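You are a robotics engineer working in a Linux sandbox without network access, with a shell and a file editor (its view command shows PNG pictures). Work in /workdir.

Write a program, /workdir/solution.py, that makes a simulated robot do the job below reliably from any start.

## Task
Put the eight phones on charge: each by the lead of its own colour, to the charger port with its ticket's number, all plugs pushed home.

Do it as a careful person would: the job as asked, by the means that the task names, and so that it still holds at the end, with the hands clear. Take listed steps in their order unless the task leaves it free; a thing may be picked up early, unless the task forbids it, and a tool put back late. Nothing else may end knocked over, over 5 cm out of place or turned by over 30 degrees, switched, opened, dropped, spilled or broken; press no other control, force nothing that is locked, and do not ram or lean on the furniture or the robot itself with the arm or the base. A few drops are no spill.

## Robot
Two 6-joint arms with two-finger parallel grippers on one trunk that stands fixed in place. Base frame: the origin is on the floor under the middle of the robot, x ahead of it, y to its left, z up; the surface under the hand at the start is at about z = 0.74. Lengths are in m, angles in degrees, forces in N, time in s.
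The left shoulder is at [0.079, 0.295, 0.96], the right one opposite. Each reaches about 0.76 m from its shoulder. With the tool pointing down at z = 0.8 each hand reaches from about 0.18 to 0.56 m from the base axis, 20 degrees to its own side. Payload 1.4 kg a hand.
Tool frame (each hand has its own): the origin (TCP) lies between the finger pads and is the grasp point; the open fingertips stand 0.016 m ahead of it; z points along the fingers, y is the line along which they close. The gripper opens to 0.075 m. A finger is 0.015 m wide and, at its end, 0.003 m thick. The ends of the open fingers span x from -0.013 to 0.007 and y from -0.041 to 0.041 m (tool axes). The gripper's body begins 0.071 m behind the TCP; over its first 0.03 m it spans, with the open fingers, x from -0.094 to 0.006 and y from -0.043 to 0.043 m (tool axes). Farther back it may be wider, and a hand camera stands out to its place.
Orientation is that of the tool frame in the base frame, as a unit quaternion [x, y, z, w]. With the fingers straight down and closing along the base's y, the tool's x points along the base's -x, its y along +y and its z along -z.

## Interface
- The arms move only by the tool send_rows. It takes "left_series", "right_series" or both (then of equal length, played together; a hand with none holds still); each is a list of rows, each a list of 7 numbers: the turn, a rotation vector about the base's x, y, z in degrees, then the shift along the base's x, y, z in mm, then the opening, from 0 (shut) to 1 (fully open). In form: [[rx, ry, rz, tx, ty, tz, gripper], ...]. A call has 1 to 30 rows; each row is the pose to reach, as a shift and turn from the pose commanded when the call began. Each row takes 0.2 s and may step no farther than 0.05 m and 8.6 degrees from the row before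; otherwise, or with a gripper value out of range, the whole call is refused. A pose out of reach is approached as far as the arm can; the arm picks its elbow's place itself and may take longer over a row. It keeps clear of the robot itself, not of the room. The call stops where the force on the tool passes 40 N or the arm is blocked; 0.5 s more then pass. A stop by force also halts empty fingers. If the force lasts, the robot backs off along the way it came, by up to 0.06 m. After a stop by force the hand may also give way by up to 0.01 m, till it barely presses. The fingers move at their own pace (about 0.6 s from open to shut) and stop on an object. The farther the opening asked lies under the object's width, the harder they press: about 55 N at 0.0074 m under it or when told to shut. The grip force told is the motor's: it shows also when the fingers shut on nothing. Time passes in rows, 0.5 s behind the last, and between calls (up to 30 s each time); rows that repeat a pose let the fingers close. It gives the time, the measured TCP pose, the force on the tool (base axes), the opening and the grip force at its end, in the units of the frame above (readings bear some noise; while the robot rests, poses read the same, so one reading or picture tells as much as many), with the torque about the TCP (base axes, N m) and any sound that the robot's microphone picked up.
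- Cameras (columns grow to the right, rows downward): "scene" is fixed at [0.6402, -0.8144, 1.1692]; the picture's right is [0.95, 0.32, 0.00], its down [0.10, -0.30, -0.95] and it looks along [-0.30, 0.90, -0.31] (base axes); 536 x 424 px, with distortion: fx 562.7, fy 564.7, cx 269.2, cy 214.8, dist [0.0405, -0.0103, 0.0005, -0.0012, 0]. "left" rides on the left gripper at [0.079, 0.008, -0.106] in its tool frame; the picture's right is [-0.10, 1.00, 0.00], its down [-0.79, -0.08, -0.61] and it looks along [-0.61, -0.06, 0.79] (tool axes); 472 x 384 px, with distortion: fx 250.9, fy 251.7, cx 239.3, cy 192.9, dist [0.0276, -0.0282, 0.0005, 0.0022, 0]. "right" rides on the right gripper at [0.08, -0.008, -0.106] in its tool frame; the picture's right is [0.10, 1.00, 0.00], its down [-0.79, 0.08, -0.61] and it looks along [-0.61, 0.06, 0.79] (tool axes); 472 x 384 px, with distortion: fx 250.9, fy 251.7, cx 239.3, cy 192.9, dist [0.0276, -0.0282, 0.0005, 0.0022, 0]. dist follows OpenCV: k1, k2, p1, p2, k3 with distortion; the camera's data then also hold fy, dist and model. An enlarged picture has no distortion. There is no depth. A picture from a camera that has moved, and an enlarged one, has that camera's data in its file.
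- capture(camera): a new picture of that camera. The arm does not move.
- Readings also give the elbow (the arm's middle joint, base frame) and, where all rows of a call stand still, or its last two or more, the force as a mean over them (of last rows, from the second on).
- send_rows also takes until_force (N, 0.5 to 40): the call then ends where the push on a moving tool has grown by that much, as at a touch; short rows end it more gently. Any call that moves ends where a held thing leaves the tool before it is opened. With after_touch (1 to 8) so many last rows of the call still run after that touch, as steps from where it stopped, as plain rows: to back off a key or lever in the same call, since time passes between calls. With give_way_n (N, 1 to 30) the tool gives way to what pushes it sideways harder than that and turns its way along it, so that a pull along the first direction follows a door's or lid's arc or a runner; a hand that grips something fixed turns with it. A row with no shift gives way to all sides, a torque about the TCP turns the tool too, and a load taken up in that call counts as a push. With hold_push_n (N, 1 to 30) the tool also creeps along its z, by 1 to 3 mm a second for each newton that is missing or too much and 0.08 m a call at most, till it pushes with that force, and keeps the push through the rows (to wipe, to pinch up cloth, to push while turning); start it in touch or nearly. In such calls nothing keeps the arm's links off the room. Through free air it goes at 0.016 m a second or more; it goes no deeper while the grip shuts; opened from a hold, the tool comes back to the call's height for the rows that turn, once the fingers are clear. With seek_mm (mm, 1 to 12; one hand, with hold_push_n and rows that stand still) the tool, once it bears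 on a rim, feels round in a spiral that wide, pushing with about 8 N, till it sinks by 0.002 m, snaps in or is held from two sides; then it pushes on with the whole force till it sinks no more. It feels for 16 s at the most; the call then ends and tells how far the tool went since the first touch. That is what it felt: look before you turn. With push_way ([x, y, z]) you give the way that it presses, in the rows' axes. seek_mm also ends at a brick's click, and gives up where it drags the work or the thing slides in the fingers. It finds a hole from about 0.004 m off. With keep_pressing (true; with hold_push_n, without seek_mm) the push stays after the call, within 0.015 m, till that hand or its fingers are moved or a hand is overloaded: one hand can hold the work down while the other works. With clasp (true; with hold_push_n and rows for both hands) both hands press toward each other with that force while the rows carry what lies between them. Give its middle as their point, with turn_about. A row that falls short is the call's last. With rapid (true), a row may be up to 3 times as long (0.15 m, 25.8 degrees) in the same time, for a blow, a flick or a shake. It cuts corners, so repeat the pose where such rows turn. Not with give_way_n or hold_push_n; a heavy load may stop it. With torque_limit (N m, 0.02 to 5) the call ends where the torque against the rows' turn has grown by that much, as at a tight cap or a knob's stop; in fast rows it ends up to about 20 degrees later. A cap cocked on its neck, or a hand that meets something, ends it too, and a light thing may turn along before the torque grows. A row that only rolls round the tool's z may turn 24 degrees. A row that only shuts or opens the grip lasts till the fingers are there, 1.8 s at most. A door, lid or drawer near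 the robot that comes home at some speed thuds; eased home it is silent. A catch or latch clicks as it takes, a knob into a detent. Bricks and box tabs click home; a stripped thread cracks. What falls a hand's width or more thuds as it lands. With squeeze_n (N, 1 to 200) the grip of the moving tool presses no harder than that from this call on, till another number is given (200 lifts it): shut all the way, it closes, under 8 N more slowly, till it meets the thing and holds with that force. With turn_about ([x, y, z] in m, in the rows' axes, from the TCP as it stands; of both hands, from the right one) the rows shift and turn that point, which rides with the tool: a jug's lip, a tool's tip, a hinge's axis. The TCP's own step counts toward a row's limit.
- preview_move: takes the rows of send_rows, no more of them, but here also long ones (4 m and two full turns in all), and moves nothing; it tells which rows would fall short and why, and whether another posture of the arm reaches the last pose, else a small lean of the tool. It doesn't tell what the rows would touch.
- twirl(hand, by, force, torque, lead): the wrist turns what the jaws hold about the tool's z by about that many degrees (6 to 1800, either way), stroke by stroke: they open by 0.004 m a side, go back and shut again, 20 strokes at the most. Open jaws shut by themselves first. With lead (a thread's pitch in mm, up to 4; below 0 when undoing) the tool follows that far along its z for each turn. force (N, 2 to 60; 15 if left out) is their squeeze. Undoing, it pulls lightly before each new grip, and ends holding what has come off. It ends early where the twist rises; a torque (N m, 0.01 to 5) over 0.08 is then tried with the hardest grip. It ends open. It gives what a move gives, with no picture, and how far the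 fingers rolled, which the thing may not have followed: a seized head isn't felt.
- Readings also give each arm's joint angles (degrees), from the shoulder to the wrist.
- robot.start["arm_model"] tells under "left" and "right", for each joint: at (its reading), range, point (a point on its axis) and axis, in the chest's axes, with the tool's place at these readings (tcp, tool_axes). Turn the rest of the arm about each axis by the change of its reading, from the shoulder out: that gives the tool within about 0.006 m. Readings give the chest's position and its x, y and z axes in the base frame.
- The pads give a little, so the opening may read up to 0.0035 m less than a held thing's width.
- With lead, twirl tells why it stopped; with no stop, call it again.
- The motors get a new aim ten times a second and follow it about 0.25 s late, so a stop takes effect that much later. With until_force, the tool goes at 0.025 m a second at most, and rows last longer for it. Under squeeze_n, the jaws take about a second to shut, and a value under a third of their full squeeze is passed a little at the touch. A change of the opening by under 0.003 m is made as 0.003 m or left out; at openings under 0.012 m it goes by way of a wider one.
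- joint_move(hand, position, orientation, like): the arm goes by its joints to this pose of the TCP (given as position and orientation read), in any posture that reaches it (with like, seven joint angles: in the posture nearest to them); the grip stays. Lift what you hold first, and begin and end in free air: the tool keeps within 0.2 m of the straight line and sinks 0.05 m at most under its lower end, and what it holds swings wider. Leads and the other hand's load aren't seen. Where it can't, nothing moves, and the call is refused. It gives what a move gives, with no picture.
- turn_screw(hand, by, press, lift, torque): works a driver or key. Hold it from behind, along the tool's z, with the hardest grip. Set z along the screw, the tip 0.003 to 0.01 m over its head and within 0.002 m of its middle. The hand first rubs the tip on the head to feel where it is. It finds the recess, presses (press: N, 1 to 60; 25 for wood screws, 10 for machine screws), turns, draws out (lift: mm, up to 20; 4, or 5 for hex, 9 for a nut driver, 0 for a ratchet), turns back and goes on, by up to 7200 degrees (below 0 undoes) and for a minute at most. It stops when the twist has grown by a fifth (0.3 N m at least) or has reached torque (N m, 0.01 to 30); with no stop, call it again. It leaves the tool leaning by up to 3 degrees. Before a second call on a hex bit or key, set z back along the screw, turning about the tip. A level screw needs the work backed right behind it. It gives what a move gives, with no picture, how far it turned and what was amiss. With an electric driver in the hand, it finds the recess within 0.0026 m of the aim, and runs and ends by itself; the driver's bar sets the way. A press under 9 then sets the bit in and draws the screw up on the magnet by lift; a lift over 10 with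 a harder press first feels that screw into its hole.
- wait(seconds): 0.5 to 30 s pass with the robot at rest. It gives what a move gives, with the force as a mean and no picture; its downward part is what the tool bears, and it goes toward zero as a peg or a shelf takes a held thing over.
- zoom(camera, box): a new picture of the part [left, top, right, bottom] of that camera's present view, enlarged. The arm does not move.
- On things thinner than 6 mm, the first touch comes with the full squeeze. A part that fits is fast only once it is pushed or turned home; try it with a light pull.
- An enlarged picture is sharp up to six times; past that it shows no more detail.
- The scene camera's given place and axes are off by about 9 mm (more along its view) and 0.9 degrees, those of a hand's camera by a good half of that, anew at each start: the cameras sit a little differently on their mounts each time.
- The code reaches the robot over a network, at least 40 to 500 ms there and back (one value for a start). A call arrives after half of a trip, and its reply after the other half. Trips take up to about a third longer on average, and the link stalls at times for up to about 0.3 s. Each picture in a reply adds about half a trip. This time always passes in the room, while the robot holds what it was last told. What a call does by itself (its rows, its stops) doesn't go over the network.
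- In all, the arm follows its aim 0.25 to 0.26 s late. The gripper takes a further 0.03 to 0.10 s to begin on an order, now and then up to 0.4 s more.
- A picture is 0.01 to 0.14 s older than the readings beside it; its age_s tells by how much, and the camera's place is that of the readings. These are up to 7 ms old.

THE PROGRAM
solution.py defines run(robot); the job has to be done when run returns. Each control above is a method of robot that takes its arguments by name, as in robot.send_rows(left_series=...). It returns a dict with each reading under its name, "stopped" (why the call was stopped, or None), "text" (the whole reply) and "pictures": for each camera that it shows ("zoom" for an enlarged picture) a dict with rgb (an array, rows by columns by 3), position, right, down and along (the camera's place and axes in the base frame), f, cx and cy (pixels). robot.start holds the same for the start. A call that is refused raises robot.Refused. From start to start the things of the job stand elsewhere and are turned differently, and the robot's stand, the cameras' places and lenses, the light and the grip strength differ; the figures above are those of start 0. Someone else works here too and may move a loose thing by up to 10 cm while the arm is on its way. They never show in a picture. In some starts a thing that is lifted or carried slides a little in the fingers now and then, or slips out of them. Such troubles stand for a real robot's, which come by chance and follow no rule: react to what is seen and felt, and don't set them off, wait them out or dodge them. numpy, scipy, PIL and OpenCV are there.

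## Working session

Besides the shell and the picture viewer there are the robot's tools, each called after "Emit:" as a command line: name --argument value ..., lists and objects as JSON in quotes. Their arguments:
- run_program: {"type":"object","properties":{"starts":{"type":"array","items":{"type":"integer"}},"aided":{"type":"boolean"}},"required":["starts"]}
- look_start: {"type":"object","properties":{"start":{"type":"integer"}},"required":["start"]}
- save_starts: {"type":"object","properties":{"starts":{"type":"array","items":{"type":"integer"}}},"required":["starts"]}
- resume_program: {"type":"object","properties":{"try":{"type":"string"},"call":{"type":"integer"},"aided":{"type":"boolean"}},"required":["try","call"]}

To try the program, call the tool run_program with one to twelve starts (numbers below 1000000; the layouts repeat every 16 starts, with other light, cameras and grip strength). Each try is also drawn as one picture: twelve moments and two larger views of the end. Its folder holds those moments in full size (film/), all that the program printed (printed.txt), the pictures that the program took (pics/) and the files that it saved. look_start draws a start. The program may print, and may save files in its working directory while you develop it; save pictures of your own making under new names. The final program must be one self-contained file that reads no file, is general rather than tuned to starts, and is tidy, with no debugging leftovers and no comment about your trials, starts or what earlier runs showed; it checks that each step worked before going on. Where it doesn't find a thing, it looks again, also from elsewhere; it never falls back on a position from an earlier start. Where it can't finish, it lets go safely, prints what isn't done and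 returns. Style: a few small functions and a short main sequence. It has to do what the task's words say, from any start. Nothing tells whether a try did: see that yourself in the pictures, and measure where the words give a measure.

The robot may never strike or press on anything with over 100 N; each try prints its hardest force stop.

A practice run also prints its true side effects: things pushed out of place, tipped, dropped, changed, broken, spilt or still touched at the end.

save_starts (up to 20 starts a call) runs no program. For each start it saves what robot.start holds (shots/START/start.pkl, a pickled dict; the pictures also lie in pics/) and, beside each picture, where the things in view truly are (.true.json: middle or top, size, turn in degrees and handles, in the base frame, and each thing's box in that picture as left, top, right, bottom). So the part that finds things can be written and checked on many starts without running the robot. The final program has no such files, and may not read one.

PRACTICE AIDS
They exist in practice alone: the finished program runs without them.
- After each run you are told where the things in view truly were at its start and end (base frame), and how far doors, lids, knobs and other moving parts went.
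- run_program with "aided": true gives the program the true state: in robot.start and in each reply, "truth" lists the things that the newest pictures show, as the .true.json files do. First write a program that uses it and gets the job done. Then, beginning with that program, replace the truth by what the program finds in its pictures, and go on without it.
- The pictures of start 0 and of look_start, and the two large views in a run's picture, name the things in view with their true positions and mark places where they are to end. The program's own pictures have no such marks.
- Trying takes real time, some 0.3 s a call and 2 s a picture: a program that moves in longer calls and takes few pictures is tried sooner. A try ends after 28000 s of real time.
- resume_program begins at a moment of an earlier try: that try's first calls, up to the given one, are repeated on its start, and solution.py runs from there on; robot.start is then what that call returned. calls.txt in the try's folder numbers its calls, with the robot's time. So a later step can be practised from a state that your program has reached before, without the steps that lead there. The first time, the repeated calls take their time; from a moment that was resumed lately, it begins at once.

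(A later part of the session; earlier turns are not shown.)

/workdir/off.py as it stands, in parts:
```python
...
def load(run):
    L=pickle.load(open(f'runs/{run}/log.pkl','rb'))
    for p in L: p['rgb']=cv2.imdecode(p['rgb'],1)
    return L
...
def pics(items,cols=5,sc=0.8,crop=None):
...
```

```bash
cd /workdir; cat src/x6.py src/dbg.py mk.sh summ.py off.py res.py mock.py
```

```text
def main(robot):
    if RESUME:
        S=restore(robot); arms,plugs=S['arms'],S['plugs']
    else:
        arms=[Arm(robot,s) for s in('left','right')]; robot.arms=arms
        plugs=get_ready(arms)
    LOG.append(dict(tag='colours',n=-1,colours=arms[0].colours,white={a.side:a.white for a in arms},side=None,rgb=cv2.imencode('.png',np.zeros((2,2,3),np.uint8))[1]))
    charge_all(arms,plugs)
    robot.tag='end'
    for y in (0.15,-0.15): look_from(arms,[-0.14,y,0.17],20*DEG)
    take_turn(None,arms)
    print('not done:',[NAMES[p.lead]+('W' if p.shape is WIDE else 's') for p in plugs if not p.home],'tries',sum(p.tries for p in plugs))
run=guarded(main)


# ---- development only
import pickle, sys, time
LOG = []
class Spy:
    def __init__(s, robot):
        s.r = robot; s.start = robot.start; s.Refused = robot.Refused; s.n = 0; s.arms = []; s.truth = None; s.tag = ''; s.t = 0
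    def __getattr__(s, name):
        def call(**kw):
            o = getattr(s.r, name)(**kw); s.n += 1
            if o.get('truth'): s.truth = o['truth']
            s.t = o.get('time_s', s.t)
            if name in ('capture', 'zoom'):
                a = [a for a in s.arms if a.side == kw['camera']]
                p = dict(list(o['pictures'].values())[0], n=s.n, tag=s.tag, side=kw['camera'], box=kw.get('box'), truth=o.get('truth'))
                if a: p.update(place=a[0].camera(), tool=a[0].true_pose(), state=a[0].state.copy(), cov=a[0].cov.astype(np.float32), joints=a[0].joints, base=a[0].base(), width=a[0].opening)
                p['rgb'] = cv2.imencode('.png', p['rgb'])[1]
                p.pop('cov', None); p.pop('truth', None); LOG.append(p)
                if 'heard' in o['text']: say('   [%d] pic' % s.n, [l for l in o['text'].split('\n') if 'heard' in l])
            else:
                extra = [l for l in o['text'].split('\n') if not l.startswith(('left_', 'right_', 'chest', 'time_s', 'left joints', 'right joints', 'stops so far'))]
                if extra and extra != ['heard: snap']: say('   [%d]' % s.n, extra)
            return o
        return call
def mm(v): return np.round(np.array(v) * 1000, 1).tolist()
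def dg(v): return np.round(np.array(v) / DEG, 1).tolist()
def sixv(v): return f'{dg(v[:3])} {mm(v[3:])}'
NOTES = []
def say(*a): NOTES.append(' '.join(str(x) for x in a))
def dump():
    pickle.dump(LOG, open('log.pkl', 'wb')); open('notes.txt', 'w').write('\n'.join(NOTES) + '\n')
def guarded(main):
    def run(robot):
        import traceback
        try: main(Spy(robot))
        except Exception as e: say(traceback.format_exc()); print('EXC', repr(e)[:200])
        dump()
    return run
def checkpoint(robot, name, **things):
    keep = [(a.robot, a.lens, a.reply) for a in robot.arms]
    for a in robot.arms:
        a.robot = None; a.lens = dict(a.lens, rgb=np.zeros(a.lens['rgb'].shape[:2] + (0,), np.uint8)); a.reply = {k: v for k, v in a.reply.items() if k not in ('pictures', 'truth', 'arm_model')}
    SAVED[robot.n] = (name, pack(dict(things, arms=robot.arms)))
    for a, k in zip(robot.arms, keep): a.robot, a.lens, a.reply = k
    open('notes.txt', 'w').write('\n'.join(NOTES) + '\n')
    pickle.dump(SAVED, open('saved.pkl', 'wb')); say('== checkpoint', robot.n, name)
SAVED = {}
def pack(x, seen=None):
    seen = set() if seen is None else seen
    if isinstance(x, cycle): return '@cycle'
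    if isinstance(x, Shape): return ('@shape', x is WIDE)
    if isinstance(x, (list, tuple)): return type(x)(pack(v, seen) for v in x)
    if isinstance(x, dict): return {k: pack(v, seen) for k, v in x.items()}
    if isinstance(x, np.ndarray) and x.size > 5000: return x.astype(np.float16)
    if type(x).__name__ in globals() and hasattr(x, '__dict__'):
        if id(x) in seen: return ('@obj', type(x).__name__, id(x), None)
        seen.add(id(x)); return ('@obj', type(x).__name__, id(x), pack(x.__dict__, seen))
    return x
def unpack(x, seen):
    if isinstance(x, str) and x == '@cycle': return cycle(Plug.AIMS * 0.0012)
    if isinstance(x, tuple) and x and isinstance(x[0], str) and x[0] == '@shape': return WIDE if x[1] else SLIM
    if isinstance(x, tuple) and x and isinstance(x[0], str) and x[0] == '@obj':
        if x[2] not in seen:
            o = seen[x[2]] = object.__new__(globals()[x[1]]); o.__dict__.update(unpack(x[3], seen))
        return seen[x[2]]
    if isinstance(x, (list, tuple)): return type(x)(unpack(v, seen) for v in x)
    if isinstance(x, dict): return {unpack(k, seen): unpack(v, seen) for k, v in x.items()}
    if isinstance(x, np.ndarray) and x.dtype == np.float16: return x.astype(float)
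    if isinstance(x, set): return {unpack(v, seen) for v in x}
    return x
RESUME = None
def restore(robot):
    import base64, zlib
    n, things = pickle.loads(zlib.decompress(base64.b64decode(RESUME))); things = unpack(things, {})
    robot.n = n; robot.arms = things['arms']
    for a in robot.arms: a.robot = robot
    return things
NAMES = 'red yellow blue white green pink orange purple'.split()
def note_plug(plug, place):
    if place is not None: LOG[-1].update(lead=plug.lead, plug=place, wide=plug.shape is WIDE)
def overview(arms):
    arms[0].robot.tag = 'over'
    for y in (0.17, -0.17): look_from(arms, [-0.168, y, 0.18], 15 * DEG)
#!/bin/sh
cat src/a_core.py src/b_plugs.py $(ls src/c_*.py 2>/dev/null) src/dbg.py "$@" > solution.py && python3 -c "import solution"
import sys,re
full='-f' in sys.argv
for r in [a for a in sys.argv[1:] if a!='-f']:
    print('##',r); cur=[]; out=[]; ins=[]; push=None
    def flush():
        global cur
        if cur: out.append(' '.join(cur))
        cur=[]
    for l in open(f'runs/{r}/notes.txt'):
        w=l.split()
        if not w: continue
        if w[0]!='push' and push: cur.append(push); push=None
        if w[0]!='inspect' and ins and w[0][0]!='[': flush(); out.append('INSPECT '+' '.join(ins)); ins=[]
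        if w[0]=='==': ck=w[2]
        elif w[0]=='PLUG': flush(); cur=[f'[{ck}]',w[1][:3]+w[2][0].upper()]
        elif w[0]=='search': cur.append('S'+w[1][1:])
        elif w[0]=='see':
            mv=eval(l[l.index('moved')+6:]); d=(mv[0]**2+mv[1]**2)**.5
            cur.append(w[1][0].upper()+w[2].lstrip('0')+(f'~{d:.0f}' if d>(2 if w[1]=='low' else 5) else '')+(f'^{mv[2]:.0f}' if abs(mv[2])>2 else ''))
        elif w[0]=='grip': cur+= [] if w[2:]==['30','0','0.019'] else ['G'+'/'.join(w[2:])]
        elif w[0]=='width': cur.append('w'+str(round(float(w[1])*1000,1)))
        elif w[0]=='held': cur.append('h'+w[1].lstrip('0'))
        elif w[0]=='push': push='P'+w[1]+('!' if w[-1]=='True' else l[l.index('['):l.index(']')+1].replace(' ',''))
        elif w[0]=='inspect':
            v=re.findall(r'\[.*?\]',l); a,b=eval(v[0]),eval(v[1])
            ins.append(f"{b[0]}" if w[4]=='home' and float(w[3])>0.5 else f"<{w[1][:3]}{w[2]} {w[4]} {w[3]} d{b[0]} y{a[2]}>")
        elif w[0]=='down':
            b=eval(re.findall(r'\[.*?\]',l)[1])
            if max(map(abs,b))>2.5: cur.append('dn'+str(b).replace(' ',''))
        elif w[0] in('near','pulled'): pass
        elif w[0]=='putdown': v=re.findall(r'\[.*?\]',l); b=eval(v[1]); cur.append(f'PUT({b[0]:.0f},{b[1]:.0f},{eval(v[0])[2]:.0f},r{w[-1]})')
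        elif 'out of reach, approached' in l: cur.append(w[0]+'short')
        else: cur.append('<'+re.sub(r'TROUBLE |\(\w+ hand\)|; the comm.*','',l.strip())[:80]+'>')
    if push: cur.append(push)
    flush()
    if ins: out.append('INSPECT '+' '.join(ins))
    plain=re.compile(r'^\[\d+\] \w+( S[.\d]+)( C[.\d]+)? H[.\d]+(~\d+)? L[.\d]+(~\d)? w[.\d]+ h[.\d]+ h[.\d]+ P\d+!$')
    line=''
    for c in out:
        if not full and plain.match(c): line+=' '+c.split()[1]
        elif not full and 'COVERED' in c and len(c.split())==4: line+=' '+c.split()[1]+'<'+c.split()[3][:3]
        else:
            print((line+' ' if line else '')+c); line=''
    if line: print(line)
import pickle,sys,numpy as np,cv2
exec(open('src/a_core.py').read()); exec(open('src/b_plugs.py').read()); exec(open('src/c_work.py').read()); exec(open('src/dbg.py').read())
class R: pass
def load(run):
    L=pickle.load(open(f'runs/{run}/log.pkl','rb'))
    for p in L: p['rgb']=cv2.imdecode(p['rgb'],1)
    return L
def fake(s):
    r=R(); r.start=pickle.load(open(f'shots/{s%16}/start.pkl','rb')); return r
def pnp(v):
    for reach,kinds in ((0.015,['label']),(0.005,MARKS),(0.002,MARKS),(0.002,MARKS)):
        m=[(p,find_mark(v,k,p,reach)) for k in kinds for p in MARKS[k]]
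        m=[(p,x) for p,x in m if x is not None]
        if len(m)<2: continue
        P,U=map(np.array,zip(*m)); T0=v.place
        s,c=refine(np.zeros(6),np.diag([.05,.05,.05,.02,.02,.02])**2,lambda s:(v.project(P,T0@pose(s[:3],s[3:]))-U).ravel()/0.2)
        v.place=T0@pose(s[:3],s[3:])
    return (P,U,c) if len(m)>=2 else None
def colours_of(L):
    c=[p for p in L if p['tag']=='colours'][0]; return c['colours'],c['white']
def draw(im,v,shape,P,col=(0,255,255),sc=1):
    for part in (shape.body,shape.boot):
        h=cv2.convexHull(np.round(((v.project(carry(P,part))+.5)*sc-.5)*16).astype(np.int32)); cv2.polylines(im,[h],True,col,1,cv2.LINE_AA,4)
def bgr(p,sc=1): return cv2.resize(p['rgb'][...,::-1].copy(),None,fx=sc,fy=sc,interpolation=cv2.INTER_CUBIC)
def sheet(ims,cols,out='v/a.png'):
    H=max(i.shape[0] for i in ims);W=max(i.shape[1] for i in ims)
    ims=[cv2.copyMakeBorder(i,0,H-i.shape[0],0,W-i.shape[1],0) for i in ims]
    while len(ims)%cols: ims.append(ims[0]*0)
    cv2.imwrite(out,np.vstack([np.hstack(ims[i:i+cols]) for i in range(0,len(ims),cols)]))
def show(run,tags,cols=4,crop=None,sc=1,sel=slice(None)):
    ims=[]
    for p in load(run):
        if p['tag'] in tags and ('lead' in p or p['side']=='scene'):
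            im=bgr(p)
            if 'lead' in p: draw(im,View(p,p['place']),WIDE if p['wide'] else SLIM,p['plug']); im=im[::-1,::-1].copy()
            if crop: im=im[crop[1]:crop[3],crop[0]:crop[2]].copy()
            if sc!=1: im=cv2.resize(im,None,fx=sc,fy=sc,interpolation=cv2.INTER_AREA if sc<1 else cv2.INTER_CUBIC)
            cv2.putText(im,f"{p['n']} {p['tag']}",(3,12),0,.45,(0,255,255)); ims.append(im)
    sheet(ims[sel],cols)
def tables(runs,sel=slice(None),tag='table',cols=4,sc=1,crop=(0,130,472,384),only=None):
    ims=[]
    for r in runs:
        P=[p for p in load(r) if p['tag']==tag and 'n' in p and (only is None or only(p))][sel]
        for p in P:
            im=bgr(p,sc)
            if 'lead' in p: draw(im,View(p,p['place']),WIDE if p['wide'] else SLIM,p['plug'],(255,255,0),sc)
            im=im[::-1,::-1][int(crop[1]*sc):int(crop[3]*sc),int(crop[0]*sc):int(crop[2]*sc)].copy()
            cv2.putText(im,f"{r[:3]}/{r[9:]} {p['n']} {NAMES[p['lead']] if 'lead' in p else ''}",(3,12),0,.45,(0,255,255)); ims.append(im)
    sheet(ims,cols)
def pics(items,cols=5,sc=0.8,crop=None):
    ims=[];cache={}
    for r,ns in items:
        L=cache.setdefault(r,load(r))
        for p in L:
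            if p.get('n') in ns:
                im=bgr(p,sc)
                if 'lead' in p: draw(im,View(p,p['place']),WIDE if p['wide'] else SLIM,p['plug'],(255,255,0),sc)
                if p['side']!='scene': im=im[::-1,::-1].copy()
                if crop: im=im[int(crop[1]*sc):int(crop[3]*sc),int(crop[0]*sc):int(crop[2]*sc)].copy()
                cv2.putText(im,f"{r[:3]}/{r[9:]} {p['n']} {p['tag']}",(3,12),0,.45,(0,255,255)); ims.append(im)
    sheet(ims,cols)
def zooms(r,tags,lo,hi): return [p['n'] for p in load(r) if p['tag'] in tags and p.get('box') and lo<=p['n']<hi]
import sys,pickle,base64,zlib
S=pickle.load(open(f'runs/{sys.argv[1]}/saved.pkl','rb')); n=int(sys.argv[2])
open('solution.py','a').write('\nRESUME = %r\n'%base64.b64encode(zlib.compress(pickle.dumps((n,S[n][1])))))
from off import *
import time
L=load('014_start12'); C,W=colours_of(L)
class Rob:
    Refused=KeyError; tag=''; t=0; n=0
    def __init__(s): s.start=fake(12).start; s.arms=[]
r=Rob(); arms=[Arm(r,x) for x in('left','right')]; r.arms=arms
for a in arms:
    p=[p for p in L if p['side']==a.side][-1]; a.state=p['state']; a.colours=C; a.white=W[a.side]
def move(self,*goals,speed=0,rest=0):
    for g in goals: self.joints=self.reach(g)
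Arm.move=move; Arm.set_opening=lambda s,w:None
Arm.reading=lambda s,n: np.array(0.0117)
ports=[1,2,0,5,3,4,7,6]
wides=[Plug(l,WIDE,MARKS['port'][ports[l]],ROW[ports[l]]) for l in range(8)]; slims=[Plug(l,SLIM,MARKS['socket'][l],ROW[ports[l]]) for l in range(8)]
for w,s in zip(wides,slims): w.twin,s.twin=s,w; w.home=True; w.place=w.lined_up(0)
plugs=wides+slims
if __name__=='__main__':
  print(inverse(arms[0].base())[:3,3])
  for lead,x,y,yaw in [(2,-0.008,0.268,10),(2,-0.008,0.245,0),(2,-0.02,0.28,0),(0,-0.17,0.2,0),(0,-0.2,0.2,10),(1,-0.2,0.05,215),(1,-0.11,0.05,180),(1,-0.1,0.05,110),(1,-0.1,0.05,-115),(6,-0.1,-0.3,170),(6,-0.015,-0.36,-60),(3,-0.1,-0.1,130),(2,-0.1,0.3,-150),(2,-0.1,0.35,90),(4,-0.02,0.08,80)]:
    p=slims[lead]; p.place=SLIM.lying(x,y,yaw*DEG); t=time.time()
    try:
        arm,g=choose_grip(arms,p,plugs); NOTES.clear()
        if g!=DIRECT: arm.move(grip_pose(p.place,g,0.001)); put_down(arm,arms,p,g,plugs); release(arm)
        print(NAMES[lead],x,y,yaw,arm.side,round(g.pitch/DEG),round(g.turn/DEG),g.behind,NOTES,round(time.time()-t,2))
    except Trouble as e: print(NAMES[lead],x,y,yaw,e)
    p.bend=0
  for rx in (0.45,0.53):
   for ry in (0.08,0.185):
    for a in arms: a.state[a.RACK][1:3]=rx,ry
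    Arm.look=lambda s:None
    bad=[]
    for x,aside,pitch in OUTLOOKS+[(-0.035,0,15)]:
        for y in (-0.33,-0.2,-0.1,0,0.2,0.33):
            try: a,_=look_from(arms,[x,y,0.16 if x<-0.04 else 0.13],pitch*DEG); pp=round(np.arcsin(-a.true_pose()[2,0])/DEG)
            except Trouble: pp=None
            if pp!=pitch: bad.append((x,y,pitch,pp))
    print(rx,ry,bad)
```

```bash
cd /workdir; python3 summ.py 016_start19 016_start23 | cut -c1-330
```

```text
## 016_start19
 bluW redW<gre greW redW yelW pinW<whi whiW pinW purW oraW [276] redS S.79 C.86 H.83 L.78~4 dn[2.6,-0.1,1.4] w11.7 h.86 h.97 P22!
 yelS<pin pinS yelS<gre [342] greS S.7 C.79 G30/0/0.055 H.55 L.44~15 w1.2 PUT(-50,12,-43,r0) <it has to be taken anew>
[357] greS S.89 C1.0 G30/0/0.055 H.72 L.55~4 w0.4 <it has to be taken anew>
[371] greS S.86 C.93 G30/0/0.055 H.67 L.75 dn[3.2,-0.5,0.9] w1.2 PUT(-52,1,-50,r0) <it has to be taken anew>
 greS [416] yelS S.87 G15/0/0.018 H1.0^7 L.5^-7 w12.1 PUT(-87,50,-75,r0) <it has to be taken anew>
[430] yelS S.86 C.72 H.68~6^7 <out of reach>
[438] yelS S.85 C.72 H.76~6^7 <out of reach>
[446] yelS S.85 C.71 H.62^8 <out of reach>
 oraS purS<whi whiS purS bluS [578] yelS S.88 C1.0^3 H1.0 L1.0 w11.7 PUT(-87,30,-75,r0) <it has to be taken anew>
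[593] yelS S.89 C1.0^4 H1.0 L1.0 w11.7 PUT(-87,30,-76,r0) <it has to be taken anew>
[608] yelS S.89 C1.0^4 H1.0 L1.0 w11.7 PUT(-87,30,-78,r0) <it has to be taken anew>
[623] yelS S.89 C1.0^4 H1.0 L.99 w12.1 PUT(-87,30,-78,r0) <it has to be taken anew>
INSPECT 0.3 -0.2 0.5 <yels MISSING 0.23 d-6.8 y0.4> 0.1 <greW LOOSE 0.88 d-2.6 y0.7> 0.7 0.3 -0.0 0.3 0.4 0.2 -0.2 0.5 0.3 0.3
[663] greW w16.0 P26[7.4,2.6,3.6] <[683] ['heard: pop']> h.9 P20!
INSPECT 0.2 -0.3 0.3 <yels MISSING 0.19 d-7.1 y1.4> 0.0 -0.2 0.5 0.2 0.1 0.4 0.5 <gres LOOSE 0.99 d-2.2 y-20.3> -0.0 0.5 0.4 0.2
[736] yelS S.88 C.88 H1.0^4 L1.0 w11.7 PUT(-77,30,-75,r0) <it has to be taken anew>
[752] yelS S.87 C.87 H.98^3 L1.0 w11.7 PUT(-77,30,-76,r0) <it has to be taken anew>
[767] yelS S.87 C1.0^3 H1.0 L1.0 w11.7 PUT(-77,30,-75,r0) <it has to be taken anew>
[782] yelS S.87 C1.0^3 H1.0 L1.0 w11.7 PUT(-77,30,-75,r0) <it has to be taken anew>
[797] greS
INSPECT <gres LOOSE 0.98 d-2.3 y-20.3>
w11.7 P26[8.0,4.4,4.7] <[819] ['heard: pop']> h.9 P20!
INSPECT -0.4 -0.9 -0.4 <yels MISSING 0.27 d-0.4 y-1.7> 0.0 -0.1 0.8 0.5 -0.2 0.0 -0.1 -0.5 -0.1 0.5 0.3 0.2
[866] yelS S.86 C1.0^4 H1.0 L1.0 w11.7 PUT(-76,30,-74,r0) <it has to be taken anew>
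[882] yelS S.88 C1.0^4 H1.0 L1.0 w12.1 PUT(-77,30,-76,r0) <it has to be taken anew>
[897] yelS S.87 C1.0^4 H1.0 L1.0 w11.7 PUT(-77,30,-75,r0) <it has to be taken anew>
[912] yelS S.89 C1.0^4 H1.0 L1.0 w12.1 PUT(-77,30,-76,r0) <it has to be taken anew>
INSPECT 0.3 -0.3 0.4 <yels MISSING 0.21 d-7.0 y1.2> 0.0 -0.1 0.8 0.4 -0.1 0.2 0.2 -0.2 -0.1 0.5 0.3 0.2
## 016_start23
 bluW redW yelW greW [148] pinW S.91 H1.0 L1.0 dn[-1.1,-2.6,-0.2] w15.9 h.88 h.89 P20!
 whiW purW oraW redS yelS [332] oraS S.9 H1.0 L.41~24 w11.7 h.89 h.95 P20!
[362] pinS S.81 G30/0/0.042 H1.0 L.96 w3.9 PUT(-49,-158,-32,r0) <it has to be taken anew>
 pinS greS purS<whi [441] whiS S.73 C.63 G0/180/0.008 H.86~8 L.92~3 w12.0 PUT(-97,-286,-75,r0) <it has to be taken anew>
 whiS [488] purS S.58 C.56~15 S.39 C.25 S.39 C.35 S.65 C.75~15 G30/0/0.042 H.39~24 L.18~15 dn[-3.8,-2.1,4.9] <[508] ['stopped in row 1 : the force on the tool passed its limit at 43 N (the r> <stopped in row 1 : the force on the tool passed its limit at 43 N (the readings >
[510] purS S.59 C.7~12 G30/0/0.042 H.35~18 <it has moved>
[518] purS S.57 C.69~12 G30/0/0.042 H.36~20 <it has moved>
[526] purS S.59 C.69~15 G15/0/0.018 H.3~9 <it has moved>
[534] bluS S.55 C.06 S.55 C.06 S.55 C.17 S.54 C.29~15 S.54 C.36~15 S.53 C.29~15 S.78 C.83 H.55 L.84 w11.7 h.8 h.91 P20!
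[575] purS S.58 C.7~12 G30/0/0.042 H.16~23 <it has moved>
[584] purS S.55 C.72~13 G30/0/0.042 H.38~18 L.44~16 dn[-3.0,-1.3,5.4] w0.0 <it has to be taken anew>
[598] purS S.6 C.72~14 G30/0/0.055 H.23~15 <it has moved>
[606] purS S.59 C.71~13 G15/0/0.018 H.31~9 <it has moved>
INSPECT 0.3 0.4 0.5 0.3 0.4 0.5 0.9 0.3 0.2 -0.7 0.4 0.3 <purW LOOSE 0.94 d-2.2 y3.8> -0.4 0.3 <purs MISSING 0.17 d-7.5 y1.0>
[640] purW w15.9 P26[6.5,-1.8,3.6] <[659] ['heard: pop']> h.81 P20!
INSPECT -0.1 -0.5 -0.6 -0.8 0.4 0.5 0.9 0.4 0.4 -0.5 0.7 0.6 0.2 -0.4 0.4 <purs MISSING 0.16 d-7.2 y0.3>
[713] purS S.54 C.62~11 G30/0/0.042 H.38~26 L.62~25^16 w0.0 <it has to be taken anew>
[728] purS S.55 C.22~13 S.55 C.43~11 S.55 C.2~13 S.4 C.2 S.4 C.2 S.39 C.2~15 S.61 C.59~15 S.49 C.61~11 G15/180/0.008 H.7 L.61 dn[-2.9,1.2,7.0] w0.0 <it has to be taken anew>
[755] purS S.56 C.32~12 S.38 C.22 S.46 C.43 S.58 C.54~15 S.58 C.53~15 S.58 C.53~15 S.46 C.51~14 S.43 C.53 S.49 C.2~15 S.56 C.68~12 G30/0/0.042 H.62~14^23 L.23~31^-23 w0.0 <it has to be taken anew>
[790] purS S.55 C.29~12 S.39 C.18 S.55 C.56~15 S.55 C.56~15 S.5 C.6~11 S.51 C.49~17 S.58 C.69~13 G15/0/0.018 H.62 L.46~19 dn[-3.7,1.0,6.2] w0.0 <it has to be taken anew>
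[822] purS S.57 C.3~12 S.43 C.06 S.42 C.06 S.38 C.32 S.38 C.33 S.38 C.32 S.55 C.5~15 S.53 C.64~11 G15/180/0.008 H.62 L.5~14 dn[-4.2,1.0,7.2] w0.0 <it has to be taken anew>
[849] purS S.57 C.3~10 S.57 C.32~12 S.57 C.31~11 S.59 C.45~16 S.43 C.47~9 S.51 C.5~10 S.63 C.6~15 G30/0/0.042 H.27~15^2 <it has moved>
[875] purS S.56 C.31~12 S.43 C.27 S.43 C.25 S.39 C.44 S.6 C.43~16 S.46 C.42~8 S.42 C.11 S.51 C.5~11 S.51 C.51~11 S.51 C.51~11 S.58 C.61~15 G30/0/0.042 H.36~10 <it has moved>
[905] purS S.56 C.31~11 S.56 C.31~11 S.41 C.33 S.58 C.45~17 S.49 C.35 S.49 C.34 S.52 C.5~10 S.52 C.5~10 S.52 C.5~10 S.61 C.61~15 G15/0/0.018 H.36~17 <it has moved>
INSPECT 0.1 -1.0 -0.9 -1.1 0.3 0.4 0.9 0.2 0.3 -0.7 0.4 0.3 <purW LOOSE 0.8 d-7.3 y4.8> -0.4 0.4 <purs MISSING 0.16 d-7.3 y-1.4>
[960] purW w15.9 P26[4.8,-2.2,5.2] <[979] ['heard: pop']> h.62 P26[-4.5,-2.2,3.7] h.71 P24[-5.9,-0.5,-0.3] <[1013] ['stopped in row 4 : the arm was blocked> PUT(-47,-235,0,r0) <it didn't go home>
INSPECT -0.7 -0.6 -0.5 -0.6 0.3 0.5 1.0 0.3 0.3 -0.7 0.4 0.4 <purW MISSING 0.23 d-0.7 y0.7> -0.6 0.0 <purs MISSING 0.18 d-7.5 y1.7>
[1050] purW S.71 C.81~8^6 H.27~14^-6 <it has moved>
[1058] purW S.71 C.83~10^7 H.28~16^-7 <it has moved>
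[1066] purW S.7 C.85~8^6 H.28~14^-6 <it has moved>
[1074] purW S.71 C.81~9^6 H.27~14^-6 <it has moved>
[1082] purW S.7 C.82~9^6 H.26~15^-6 <it has moved>
[1090] purW S.71 C.86~9^6 H.25~15^-6 <it has moved>
[1098] purW S.71 C.84~8^7 H.24~15^-7 <it has moved>
INSPECT 0.3 0.4 0.5 0.3 0.4 0.5 1.1 0.4 0.3 -0.7 0.3 0.3 <purW MISSING 0.23 d-0.8 y0.7> -0.5 0.3 <purs MISSING 0.15 d-7.1 y-0.7>
[1138] purW S.72 C.85~10^6 H.28~17^-6 <it has moved>
[1146] purW S.71 C.84~10^6 H.27~16^-6 <it has moved>
[1154] purW S.71 C.81~10^7 H.28~14^-7 <it has moved>
[1162] purW S.7 C.86~9^7 H.28~14^-7 <it has moved>
[1170] purW S.71 C.82~9^7 H.24~15^-7 <it has moved>
[1178] purW S.7 C.83~9^7 H.24~15^-7 <it has moved>
[1186] purW S.7 C.83~6 H.28~11 <it has moved>
[1194] purW S.71 C.85~9^7 H.27~15^-7 <it has moved>
INSPECT 0.4 0.5 0.6 0.5 0.4 0.5 0.9 0.3 0.3 -0.7 0.4 0.3 <purW MISSING 0.23 d-0.7 y0.7> -0.5 0.2 <purs MISSING 0.16 d-7.1 y-0.7>
```

```bash
cd /workdir; python3 summ.py 016_start25 | cut -c1-300; python3 - <<'E'
from off import *
L=load('016_start19')
print([(p['n'],p['tag']) for p in L if 300<p['n']<470 and not p.get('box')])
E
```

```text
## 016_start25
 bluW [62] redW S.89 G15/0/0.018 H1.0 L1.0 w16.0 PUT(-131,234,45,r0) <it has to be taken anew>
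[76] redW S.88 C1.0 G15/0/0.018 H1.0 L1.0 w16.0 PUT(-131,176,-45,r0) <it has to be taken anew>
 redW yelW [149] greW S.88 G30/0/0.042 H.68 L.68~4 w0.8 PUT(-47,189,-10,r0) <it has to be taken anew>
 greW pinW whiW purW [282] oraW S.91 H.99 L1.0 w16.0 h1.0 [295]short h1.0 P20!
 redS yelS<gre greS<pin pinS greS [409] yelS S.81 G30/180/0.008 H.86~7^2 L.76~20^7 dn[-3.6,1.6,-1.0] w0.0 <it has to be taken anew>
[423] yelS S.76 C.89~16^19 G0/180/0.008 H.94~12^-19 L.73~13 dn[0.9,4.3,7.1] w0.0 <it has to be taken anew>
[438] yelS S.8 C.75 G0/180/0.008 H.81 L.77~8 dn[-0.3,-0.8,2.9] w14.1 <it has to be taken anew>
[453] yelS S.78 C.79 G0/0/0.017 H.7~7^8 L1.0 w14.1 <it has to be taken anew>
 oraS purS whiS bluS [589] yelS S.82 C.9~13^15 G0/180/0.008 H.9 L.9~9^-16 w14.1 <it has to be taken anew>
[604] yelS S.81 C.88~14^17 G0/180/0.008 H.88~11^-17 L.73~6^4 w12.2 PUT(-70,46,90,r0) <it has to be taken anew>
[620] yelS <[621] ['heard: pop']> S.67 C.69~12^-2 G0/180/0.008 H.26 <it has moved>
INSPECT 0.3 0.1 0.4 <yels MISSING 0.2 d-7.2 y0.8> <yelW LOOSE 0.88 d-0.5 y5.2> <greW LOOSE 0.93 d-1.6 y1.9> <whis MISSING 0.16 d-6.5 y0.7> 0.6 -0.8 <whiW LOOSE 1.0 d-1.1 y-11.8> -0.4 <gres LOOSE 0.94 d-1.3 y-7.9> 0.4 -0.5 0.3 0.2
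[653] yelW w16.0 P26[6.8,-0.4,2.9] <[673] ['heard: pop']> h.75 P26!
INSPECT -0.3 -0.6 -0.4 <yels MISSING 0.28 d-0.7 y0.3> 0.1 -1.6 <whis MISSING 0.16 d-6.6 y-0.4> -0.2 <pinW MISSING 0.61 d-0.8 y2.8> <whiW LOOSE 1.0 d-1.2 y-11.3> -0.4 <gres LOOSE 0.95 d-1.3 y-8.0> 0.4 -0.5 0.3 0.2
[721] pinW S.62 C.66~12^7 H.22~5^-7 <it has moved>
[730] pinW S.6 C.3~7 S.6 C.67~13^7 H.24~5^-6 <it has moved>
[739] pinW S.6 C.63~13^6 H.27~15^-6 <it has moved>
[747] pinW S.6 C.63~12^5 H.22^-5 <it has moved>
[755] whiW w16.0 P26[8.7,2.4,3.5] <[774] ['heard: pop']> h.82 P20!
INSPECT 0.9 0.7 1.2 <yels MISSING 0.2 d-6.3 y1.5> 0.2 <greW LOOSE 0.99 d-1.4 y4.4> <whis MISSING 0.17 d-6.6 y0.7> -0.2 -0.9 -0.2 -0.6 <gres LOOSE 0.96 d-1.8 y-5.8> -0.1 -1.0 -0.3 -0.4
[819] greW
INSPECT <greW LOOSE 0.99 d-1.1 y4.3>
w16.0 P26[6.9,1.8,3.5] <[842] ['heard: pop']> h.88 P20!
INSPECT 0.3 0.1 0.4 <yels MISSING 0.2 d-7.0 y2.7> 0.4 0.6 <whis MISSING 0.17 d-6.2 y1.7> -0.3 <pinW MISSING 0.64 d-0.9 y2.9> 0.1 -0.2 <gres LOOSE 0.95 d-1.6 y-7.5> 0.4 -0.5 0.3 0.2
[887] pinW S.48 C.26 S.46 C.33~6 S.39 C.21~21^-4 S.47 C.32~9 S.53 C.13 S.5 C.28 S.44 C.27~18^-4 S.44 C.33~6 S.44 C.33~6 S.44 C.33~6 S.47 C.79~20 G30/0/0.042 H.25~15 <it has moved>
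[920] pinW S.46 C.3~6 S.45 C.22 S.39 C.17~13^-4 S.45 C.31~8 S.49 C.34 S.44 C.18~8 S.44 C.16~7 S.42 C.04~9^-4 S.42 C.05~9^-4 S.51 C.79~17 G30/0/0.042 H.26~14 <it has moved>
[951] pinW S.44 C.3~6 S.43 C.16 S.39 C.17~11 S.45 C.29~6 S.47 C.33 S.41 C.36~19^-4 S.42 C.03~7^-4 S.49 C.8~18 G30/0/0.042 H.28~15 <it has moved>
[980] pinW S.46 C.31~9 S.44 C.17 S.39 C.17~16^-4 S.45 C.3~13^-4 S.48 C.34 S.48 C.34 S.43 C.21 S.42 C.33~12^-4 S.42 C.32~12^-4 S.4 C.54 S.5 C.82^14 H.24~11^-14 <it has moved>
[1016] yelS S.8 C.82 G0/180/0.008 H.32 <it has moved>
[1024] greS w11.8 P26[6.6,3.2,3.6] <[1043] ['heard: pop']> h.9 P26[-0.4,3.7,1.1] h.97 P20!
INSPECT 0.4 0.1 0.4 <yels MISSING 0.2 d-7.2 y1.1> 0.2 0.4 <whis MISSING 0.17 d-6.5 y1.2> -0.1 <pinW MISSING 0.66 d-0.9 y3.0> 0.1 -0.2 0.4 0.4 -0.4 0.5 0.6
[1102] pinW S.54 C.67~5^10 H.26~13^-10 <it has moved>
[1111] pinW S.55 C.32 S.45 C.3~16^4 S.47 C.09~5 S.5 C.25 S.55 C.76~11^13 H.18^-13 <it has moved>
[1129] pinW S.58 C.43 S.45 C.32~8 S.39 C.27~19 S.48 C.31~9 S.5 C.28 S.52 C.71~9^12 H.14^-12 <it has moved>
[1148] pinW S.56 C.24 S.44 C.31 S.48 C.31~9 S.49 C.31 S.53 C.72~8^12 H.14^-12 <it has moved>
[1166] pinW S.55 C.26 S.45 C.3~8 S.47 C.31~8 S.5 C.23 S.55 C.75~10^12 H.14~9^-12 <it has moved>
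[1184] pinW S.55 C.76^5 H.27~10^-4 <it has moved>
[1192] pinW S.55 C.32 S.45 C.32~8 S.39 C.29~21^-4 S.48 C.31~10 S.48 C.25 S.54 C.7~11^13 H.14~8^-13 <it has moved>
[1211] pinW S.53 C.35 S.43 C.32~8 S.38 C.24~17 S.47 C.24~8 S.46 C.24 S.53 C.71~11^13 H.15^-13 <it has moved>
[1234] yelS S.76 C.73 G0/180/0.008 H.38~13 L.22~14 <[1245] ['stopped in row 5 : the force on the tool passed its limit at 40 N (the > <stopped in row 5 : the force on the tool passed its limit at 40 N (the readings >
[1247] yelS S.84 C.42 S.68 C.51 S.67 C.74 G0/180/0.008 H.22 <it has moved>
[1257] yelS S.81 C.45 S.7 C.93 G30/0/0.042 H.63~23^3 L.41~20 dn[-9.2,2.7,1.7] w1.5 PUT(-104,-89,-65,r0) <[1271] ['heard: pop']> <[1272] ['heard: pop']> <it has to be taken anew>
INSPECT 0.2 -0.0 0.2 <yels MISSING 0.22 d-7.4 y-0.0> <yelW MISSING 0.26 d-0.7 y-0.8> 0.4 <whis MISSING 0.17 d-6.4 y0.8> -0.2 <pinW MISSING 0.35 d-1.4 y10.2> 0.1 -0.1 0.2 0.4 -0.5 0.3 0.2
[1298] yelW S.82 H.86 L1.0~4^2 w16.0 h.87 h.87 P24[0.7,0.0,2.5] <[1329] ['stopped in row 4 : the arm was blocked> h.87 P24[1.0,0.3,3.3] <[1347] ['stopped in row 4 : the arm was blocked> h.87 P24[1.7,-0.7,3.8] <[1365] ['heard: snap', 'stopped in row 4 : the arm was blocked>
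[1372] yelS S.71 C.66~10 G0/180/0.008 H.91^2 L.75~2^-2 dn[-0.1,-1.2,4.1] w7.6 PUT(-100,56,90,r-50) <it has to be taken anew>
[1388] whiS S.53 C.99^3 H.74 L.66 w11.8 h.73 h.68 P22!
[1419] yelS S.88 C.78 G30/0/0.042 H.87~8^2 L.94 dn[1.4,0.9,3.1] w7.2 <out of reach>
[1433] yelS S.85 C.74 G30/0/0.042 H.79^2 L.88~12 w7.6 <out of reach>
[1449] yelS <[1450] ['heard: pop']> S.7 C.79~8^7 H.33~16^-7 <it has moved>
INSPECT 0.5 0.1 0.4 <yels MISSING 0.2 d-7.3 y-1.1> <yelW MISSING 0.19 d-0.5 y2.0> 0.4 -0.6 0.0 <pinW home 0.35 d-1.0 y-2.9> 0.1 -0.1 0.0 0.3 -0.6 0.3 0.2
[1485] yelW S.78 C.98 H.8 L.89 dn[5.1,0.5,2.0] w15.6 h.65 <[1500] ['heard: pop']> h.62 P20[5.5,-0.1,9.1] h.6 P5[3.1,-1.4,11.0] h.74 P26[4.8,-0.9,6.1] PUT(-47,53,0,r0) <it didn't go home>
INSPECT 0.4 0.1 0.4 <yels MISSING 0.21 d-7.4 y-1.1> <yelW MISSING 0.19 d-0.8 y-2.5> <greW MISSING 0.23 d-0.7 y-0.4> <whis LOOSE 0.83 d-1.9 y-2.5> <blus LOOSE 0.98 d-0.2 y-4.7> <pinW MISSING 0.35 d-0.7 y0.1> 0.2 -0.1 <gres LOOSE 0.96 d-0.9 y-6.2> 0.3 -0.6 0.3 0.2
[(311, 'table'), (313, 'table'), (315, 'hover'), (319, 'low'), (325, 'far'), (328, 'near'), (330, 'near'), (342, 'table'), (344, 'table'), (347, 'hover'), (351, 'low'), (359, 'table'), (362, 'hover'), (366, 'low'), (373, 'table'), (376, 'hover'), (380, 'low'), (388, 'table'), (391, 'hover'), (395, 'low'), (401, 'far'), (404, 'near'), (406, 'near'), (418, 'table'), (420, 'hover'), (424, 'low'), (432, 'table'), (435, 'hover'), (440, 'table'), (443, 'hover'), (448, 'table'), (451, 'hover'), (457, 'table'), (459, 'hover'), (463, 'low'), (469, 'far')]
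```

```bash
cd /workdir; python3 - <<'E'
from off import *
L=load('016_start19')
print([(p['n'],p['tag'],bool(p.get('box'))) for p in L if 415<p['n']<440 or 578<p['n']<600])
pics([('016_start19',[344,418,421,425,432,436,580,581,584,588])],cols=4,sc=1)
E
grep -n -A14 "checkpoint 416\|checkpoint 430\|checkpoint 578" runs/016_start19/notes.txt | cut -c1-170 | head -50
```

```text
[(418, 'table', False), (420, 'hover', False), (421, 'hover', True), (424, 'low', False), (425, 'low', True), (432, 'table', False), (433, 'check', True), (435, 'hover', False), (436, 'hover', True), (580, 'table', False), (581, 'check', True), (583, 'hover', False), (584, 'hover', True), (587, 'low', False), (588, 'low', True), (595, 'table', False), (596, 'check', True), (598, 'hover', False), (599, 'hover', True)]
257:== checkpoint 416 next
258-PLUG yellow slim 0 t 543.7
259- search 0.87 [-0.0, -0.0, -110.0] [-110.4, 47.6, 4.2]
260- grip left 15 0 0.018
261-  see hover 1.0 [19.4, 29.3, -86.4] [-110.4, 51.1, 4.3] moved [-4.2, 2.4, 6.8]
262-  see low 0.5 [0.1, -0.1, -85.5] [-109.9, 48.3, 4.3] moved [-0.6, -1.0, -6.8]
263-  down [-0.2, -0.3, 0.1] [-1.0, 0.9, 1.3] True
264-  width 0.0121 50.3
265- putdown [0.0, 0.0, -75.0] [-86.6, 50.4, 4.2] 0
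266- TROUBLE it has to be taken anew
267:== checkpoint 430 next
268-PLUG yellow slim 1 t 565.0
269- search 0.86 [-0.0, -0.0, -100.0] [-90.3, 47.3, 4.2]
270-  see check 0.72 [0.2, 0.1, -100.6] [-90.8, 47.3, 4.2] moved [-0.4, 0.0, 0.0]
271- grip left 30 0 0.019
272-  see hover 0.68 [24.4, 21.5, -124.0] [-101.4, 50.0, 5.2] moved [-5.7, -0.9, 6.6]
273- TROUBLE out of reach
274-== checkpoint 438 next
275-PLUG yellow slim 2 t 577.7
276- search 0.85 [-0.0, -0.0, -100.0] [-90.3, 47.0, 4.2]
277-  see check 0.72 [0.2, 0.1, -100.6] [-90.8, 47.2, 4.2] moved [-0.4, 0.2, 0.0]
278- grip left 30 0 0.019
279-  see hover 0.76 [25.0, 21.6, -122.5] [-100.9, 50.9, 5.8] moved [-5.5, 0.2, 7.3]
280- TROUBLE out of reach
281-== checkpoint 446 next
--
368:== checkpoint 578 next
369-PLUG yellow slim 4 t 776.4
370- search 0.88 [-0.0, -0.0, -100.0] [-100.3, 22.3, 4.2]
371-  see check 1.0 [13.5, 12.3, -85.2] [-99.3, 22.8, 3.6] moved [-2.2, 0.2, 3.1]
372- grip left 30 0 0.019
373-  see hover 1.0 [10.7, 13.0, -85.5] [-100.1, 23.9, 5.3] moved [-0.7, 1.1, 1.4]
374-  see low 1.0 [10.5, 12.8, -85.8] [-100.5, 23.6, 5.0] moved [-0.4, -0.3, -0.3]
375-  down [-0.1, 0.0, 0.1] [0.8, 1.0, 1.0] False
376-  width 0.0117 49.8
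377- putdown [0.0, 0.0, -75.0] [-86.6, 30.4, 4.2] 0
378- TROUBLE it has to be taken anew
379-== checkpoint 593 next
380-PLUG yellow slim 5 t 796.4
381- search 0.89 [-0.0, -0.0, -90.0] [-86.0, 26.4, 4.2]
382-  see check 1.0 [11.3, 14.3, -75.3] [-85.8, 27.4, 4.2] moved [-2.9, 0.1, 3.7]
```

View /workdir/v/a.png

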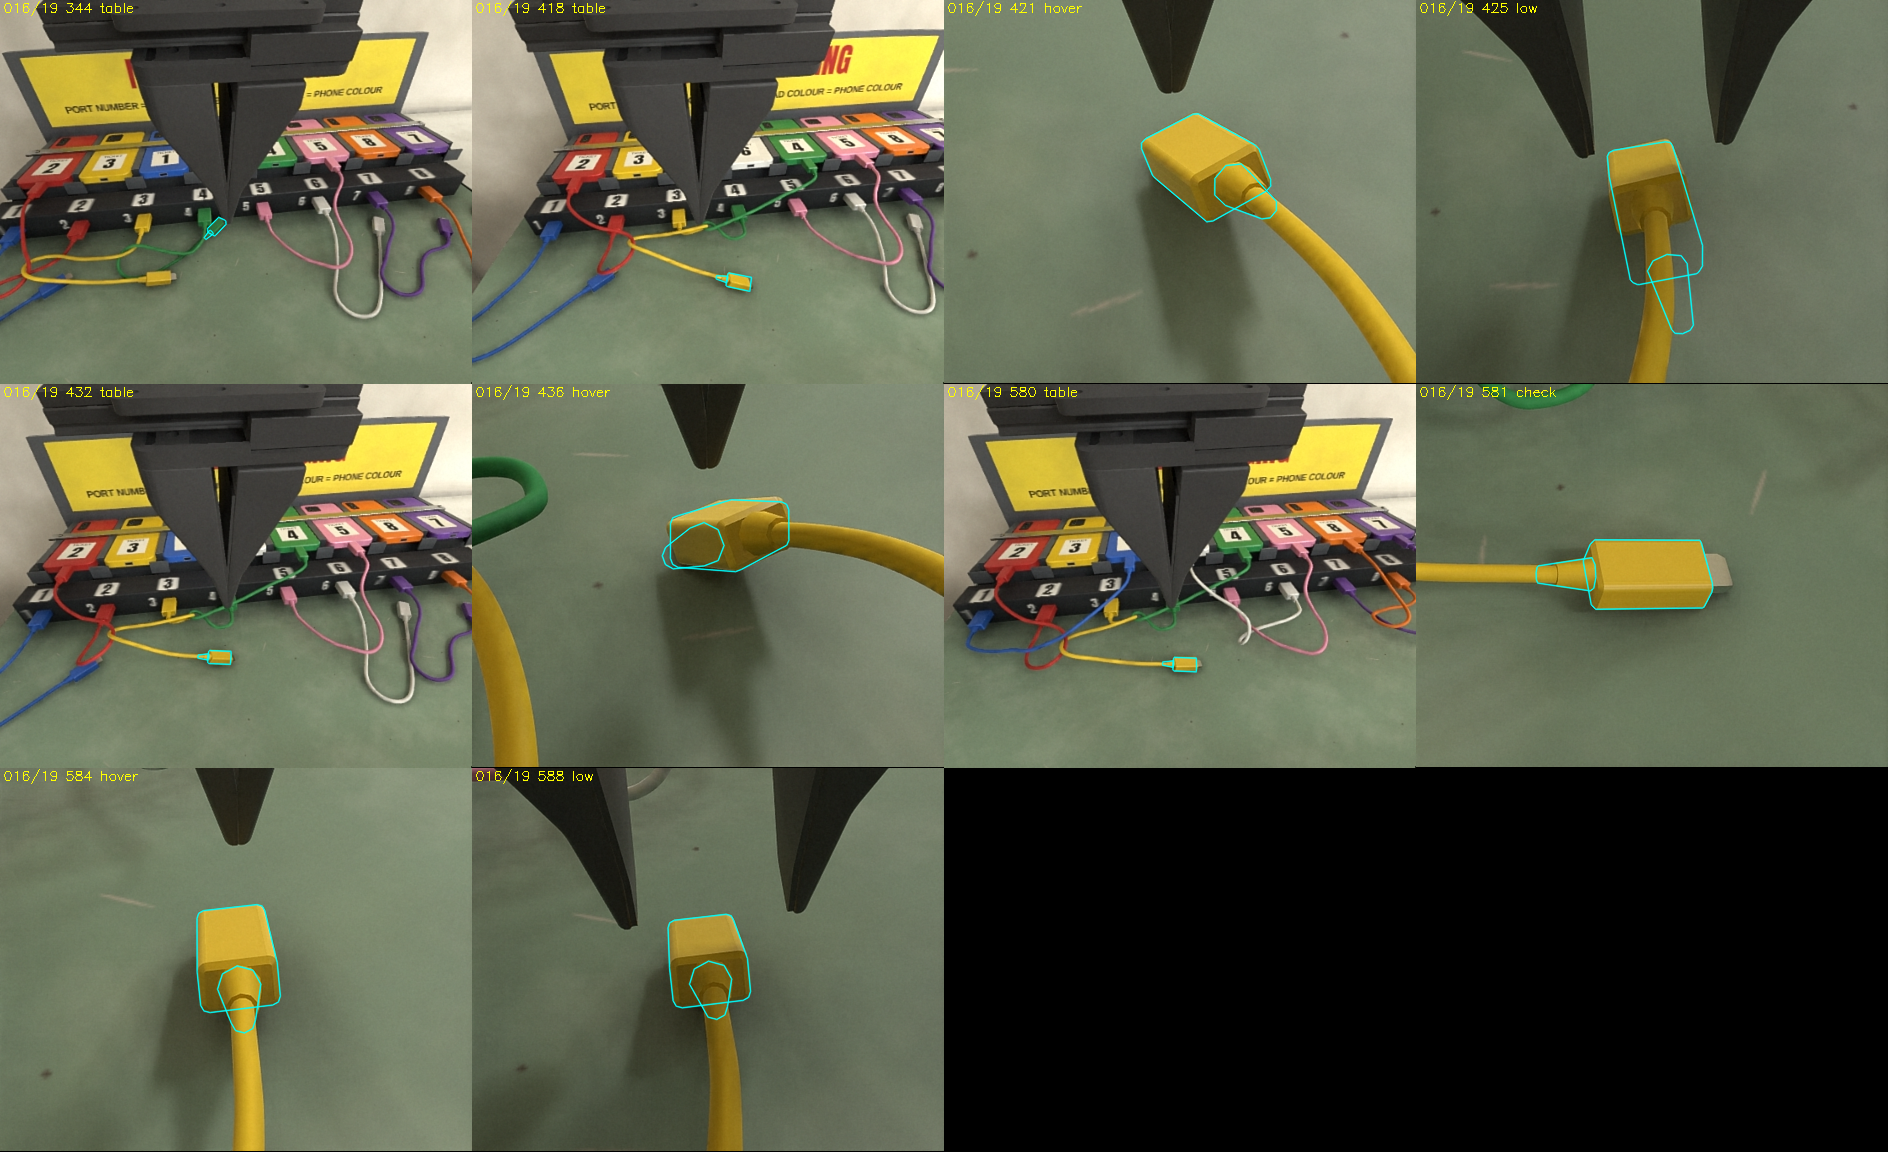

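```bash
cd /workdir; python3 - <<'E'
from off import *
L=load('016_start23')
print([(p['n'],p['tag'],bool(p.get('box'))) for p in L if 438<p['n']<515 or 1048<p['n']<1058])
T=[p['n'] for p in L if p['tag'] in('table','over') and not p.get('box')]
print(T[:30])
pics([('016_start23',[T[0],T[5],T[6],T[7],T[8],T[9],T[12],443,459,490,499,500,503,1052,1053,1056])],cols=4,sc=1)
E
```

```text
[(441, 'table', False), (443, 'table', False), (444, 'check', True), (446, 'hover', False), (447, 'hover', True), (450, 'low', False), (451, 'low', True), (459, 'table', False), (460, 'check', True), (463, 'hover', False), (464, 'hover', True), (467, 'low', False), (468, 'low', True), (471, 'shut', True), (473, 'far', False), (474, 'far', True), (476, 'near', False), (478, 'near', False), (491, 'table', False), (492, 'check', True), (494, 'table', False), (495, 'check', True), (496, 'check', True), (498, 'table', False), (499, 'check', True), (501, 'hover', False), (502, 'hover', True), (505, 'low', False), (506, 'low', True), (512, 'table', False), (513, 'check', True), (1049, 'inspect', True), (1050, 'inspect', True), (1052, 'table', False), (1053, 'check', True), (1055, 'hover', False), (1056, 'hover', True)]
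[33, 63, 92, 121, 150, 180, 209, 238, 268, 271, 274, 304, 335, 365, 380, 411, 441, 443, 459, 491, 494, 498, 512, 520, 528, 537, 542, 547, 578, 586]
```

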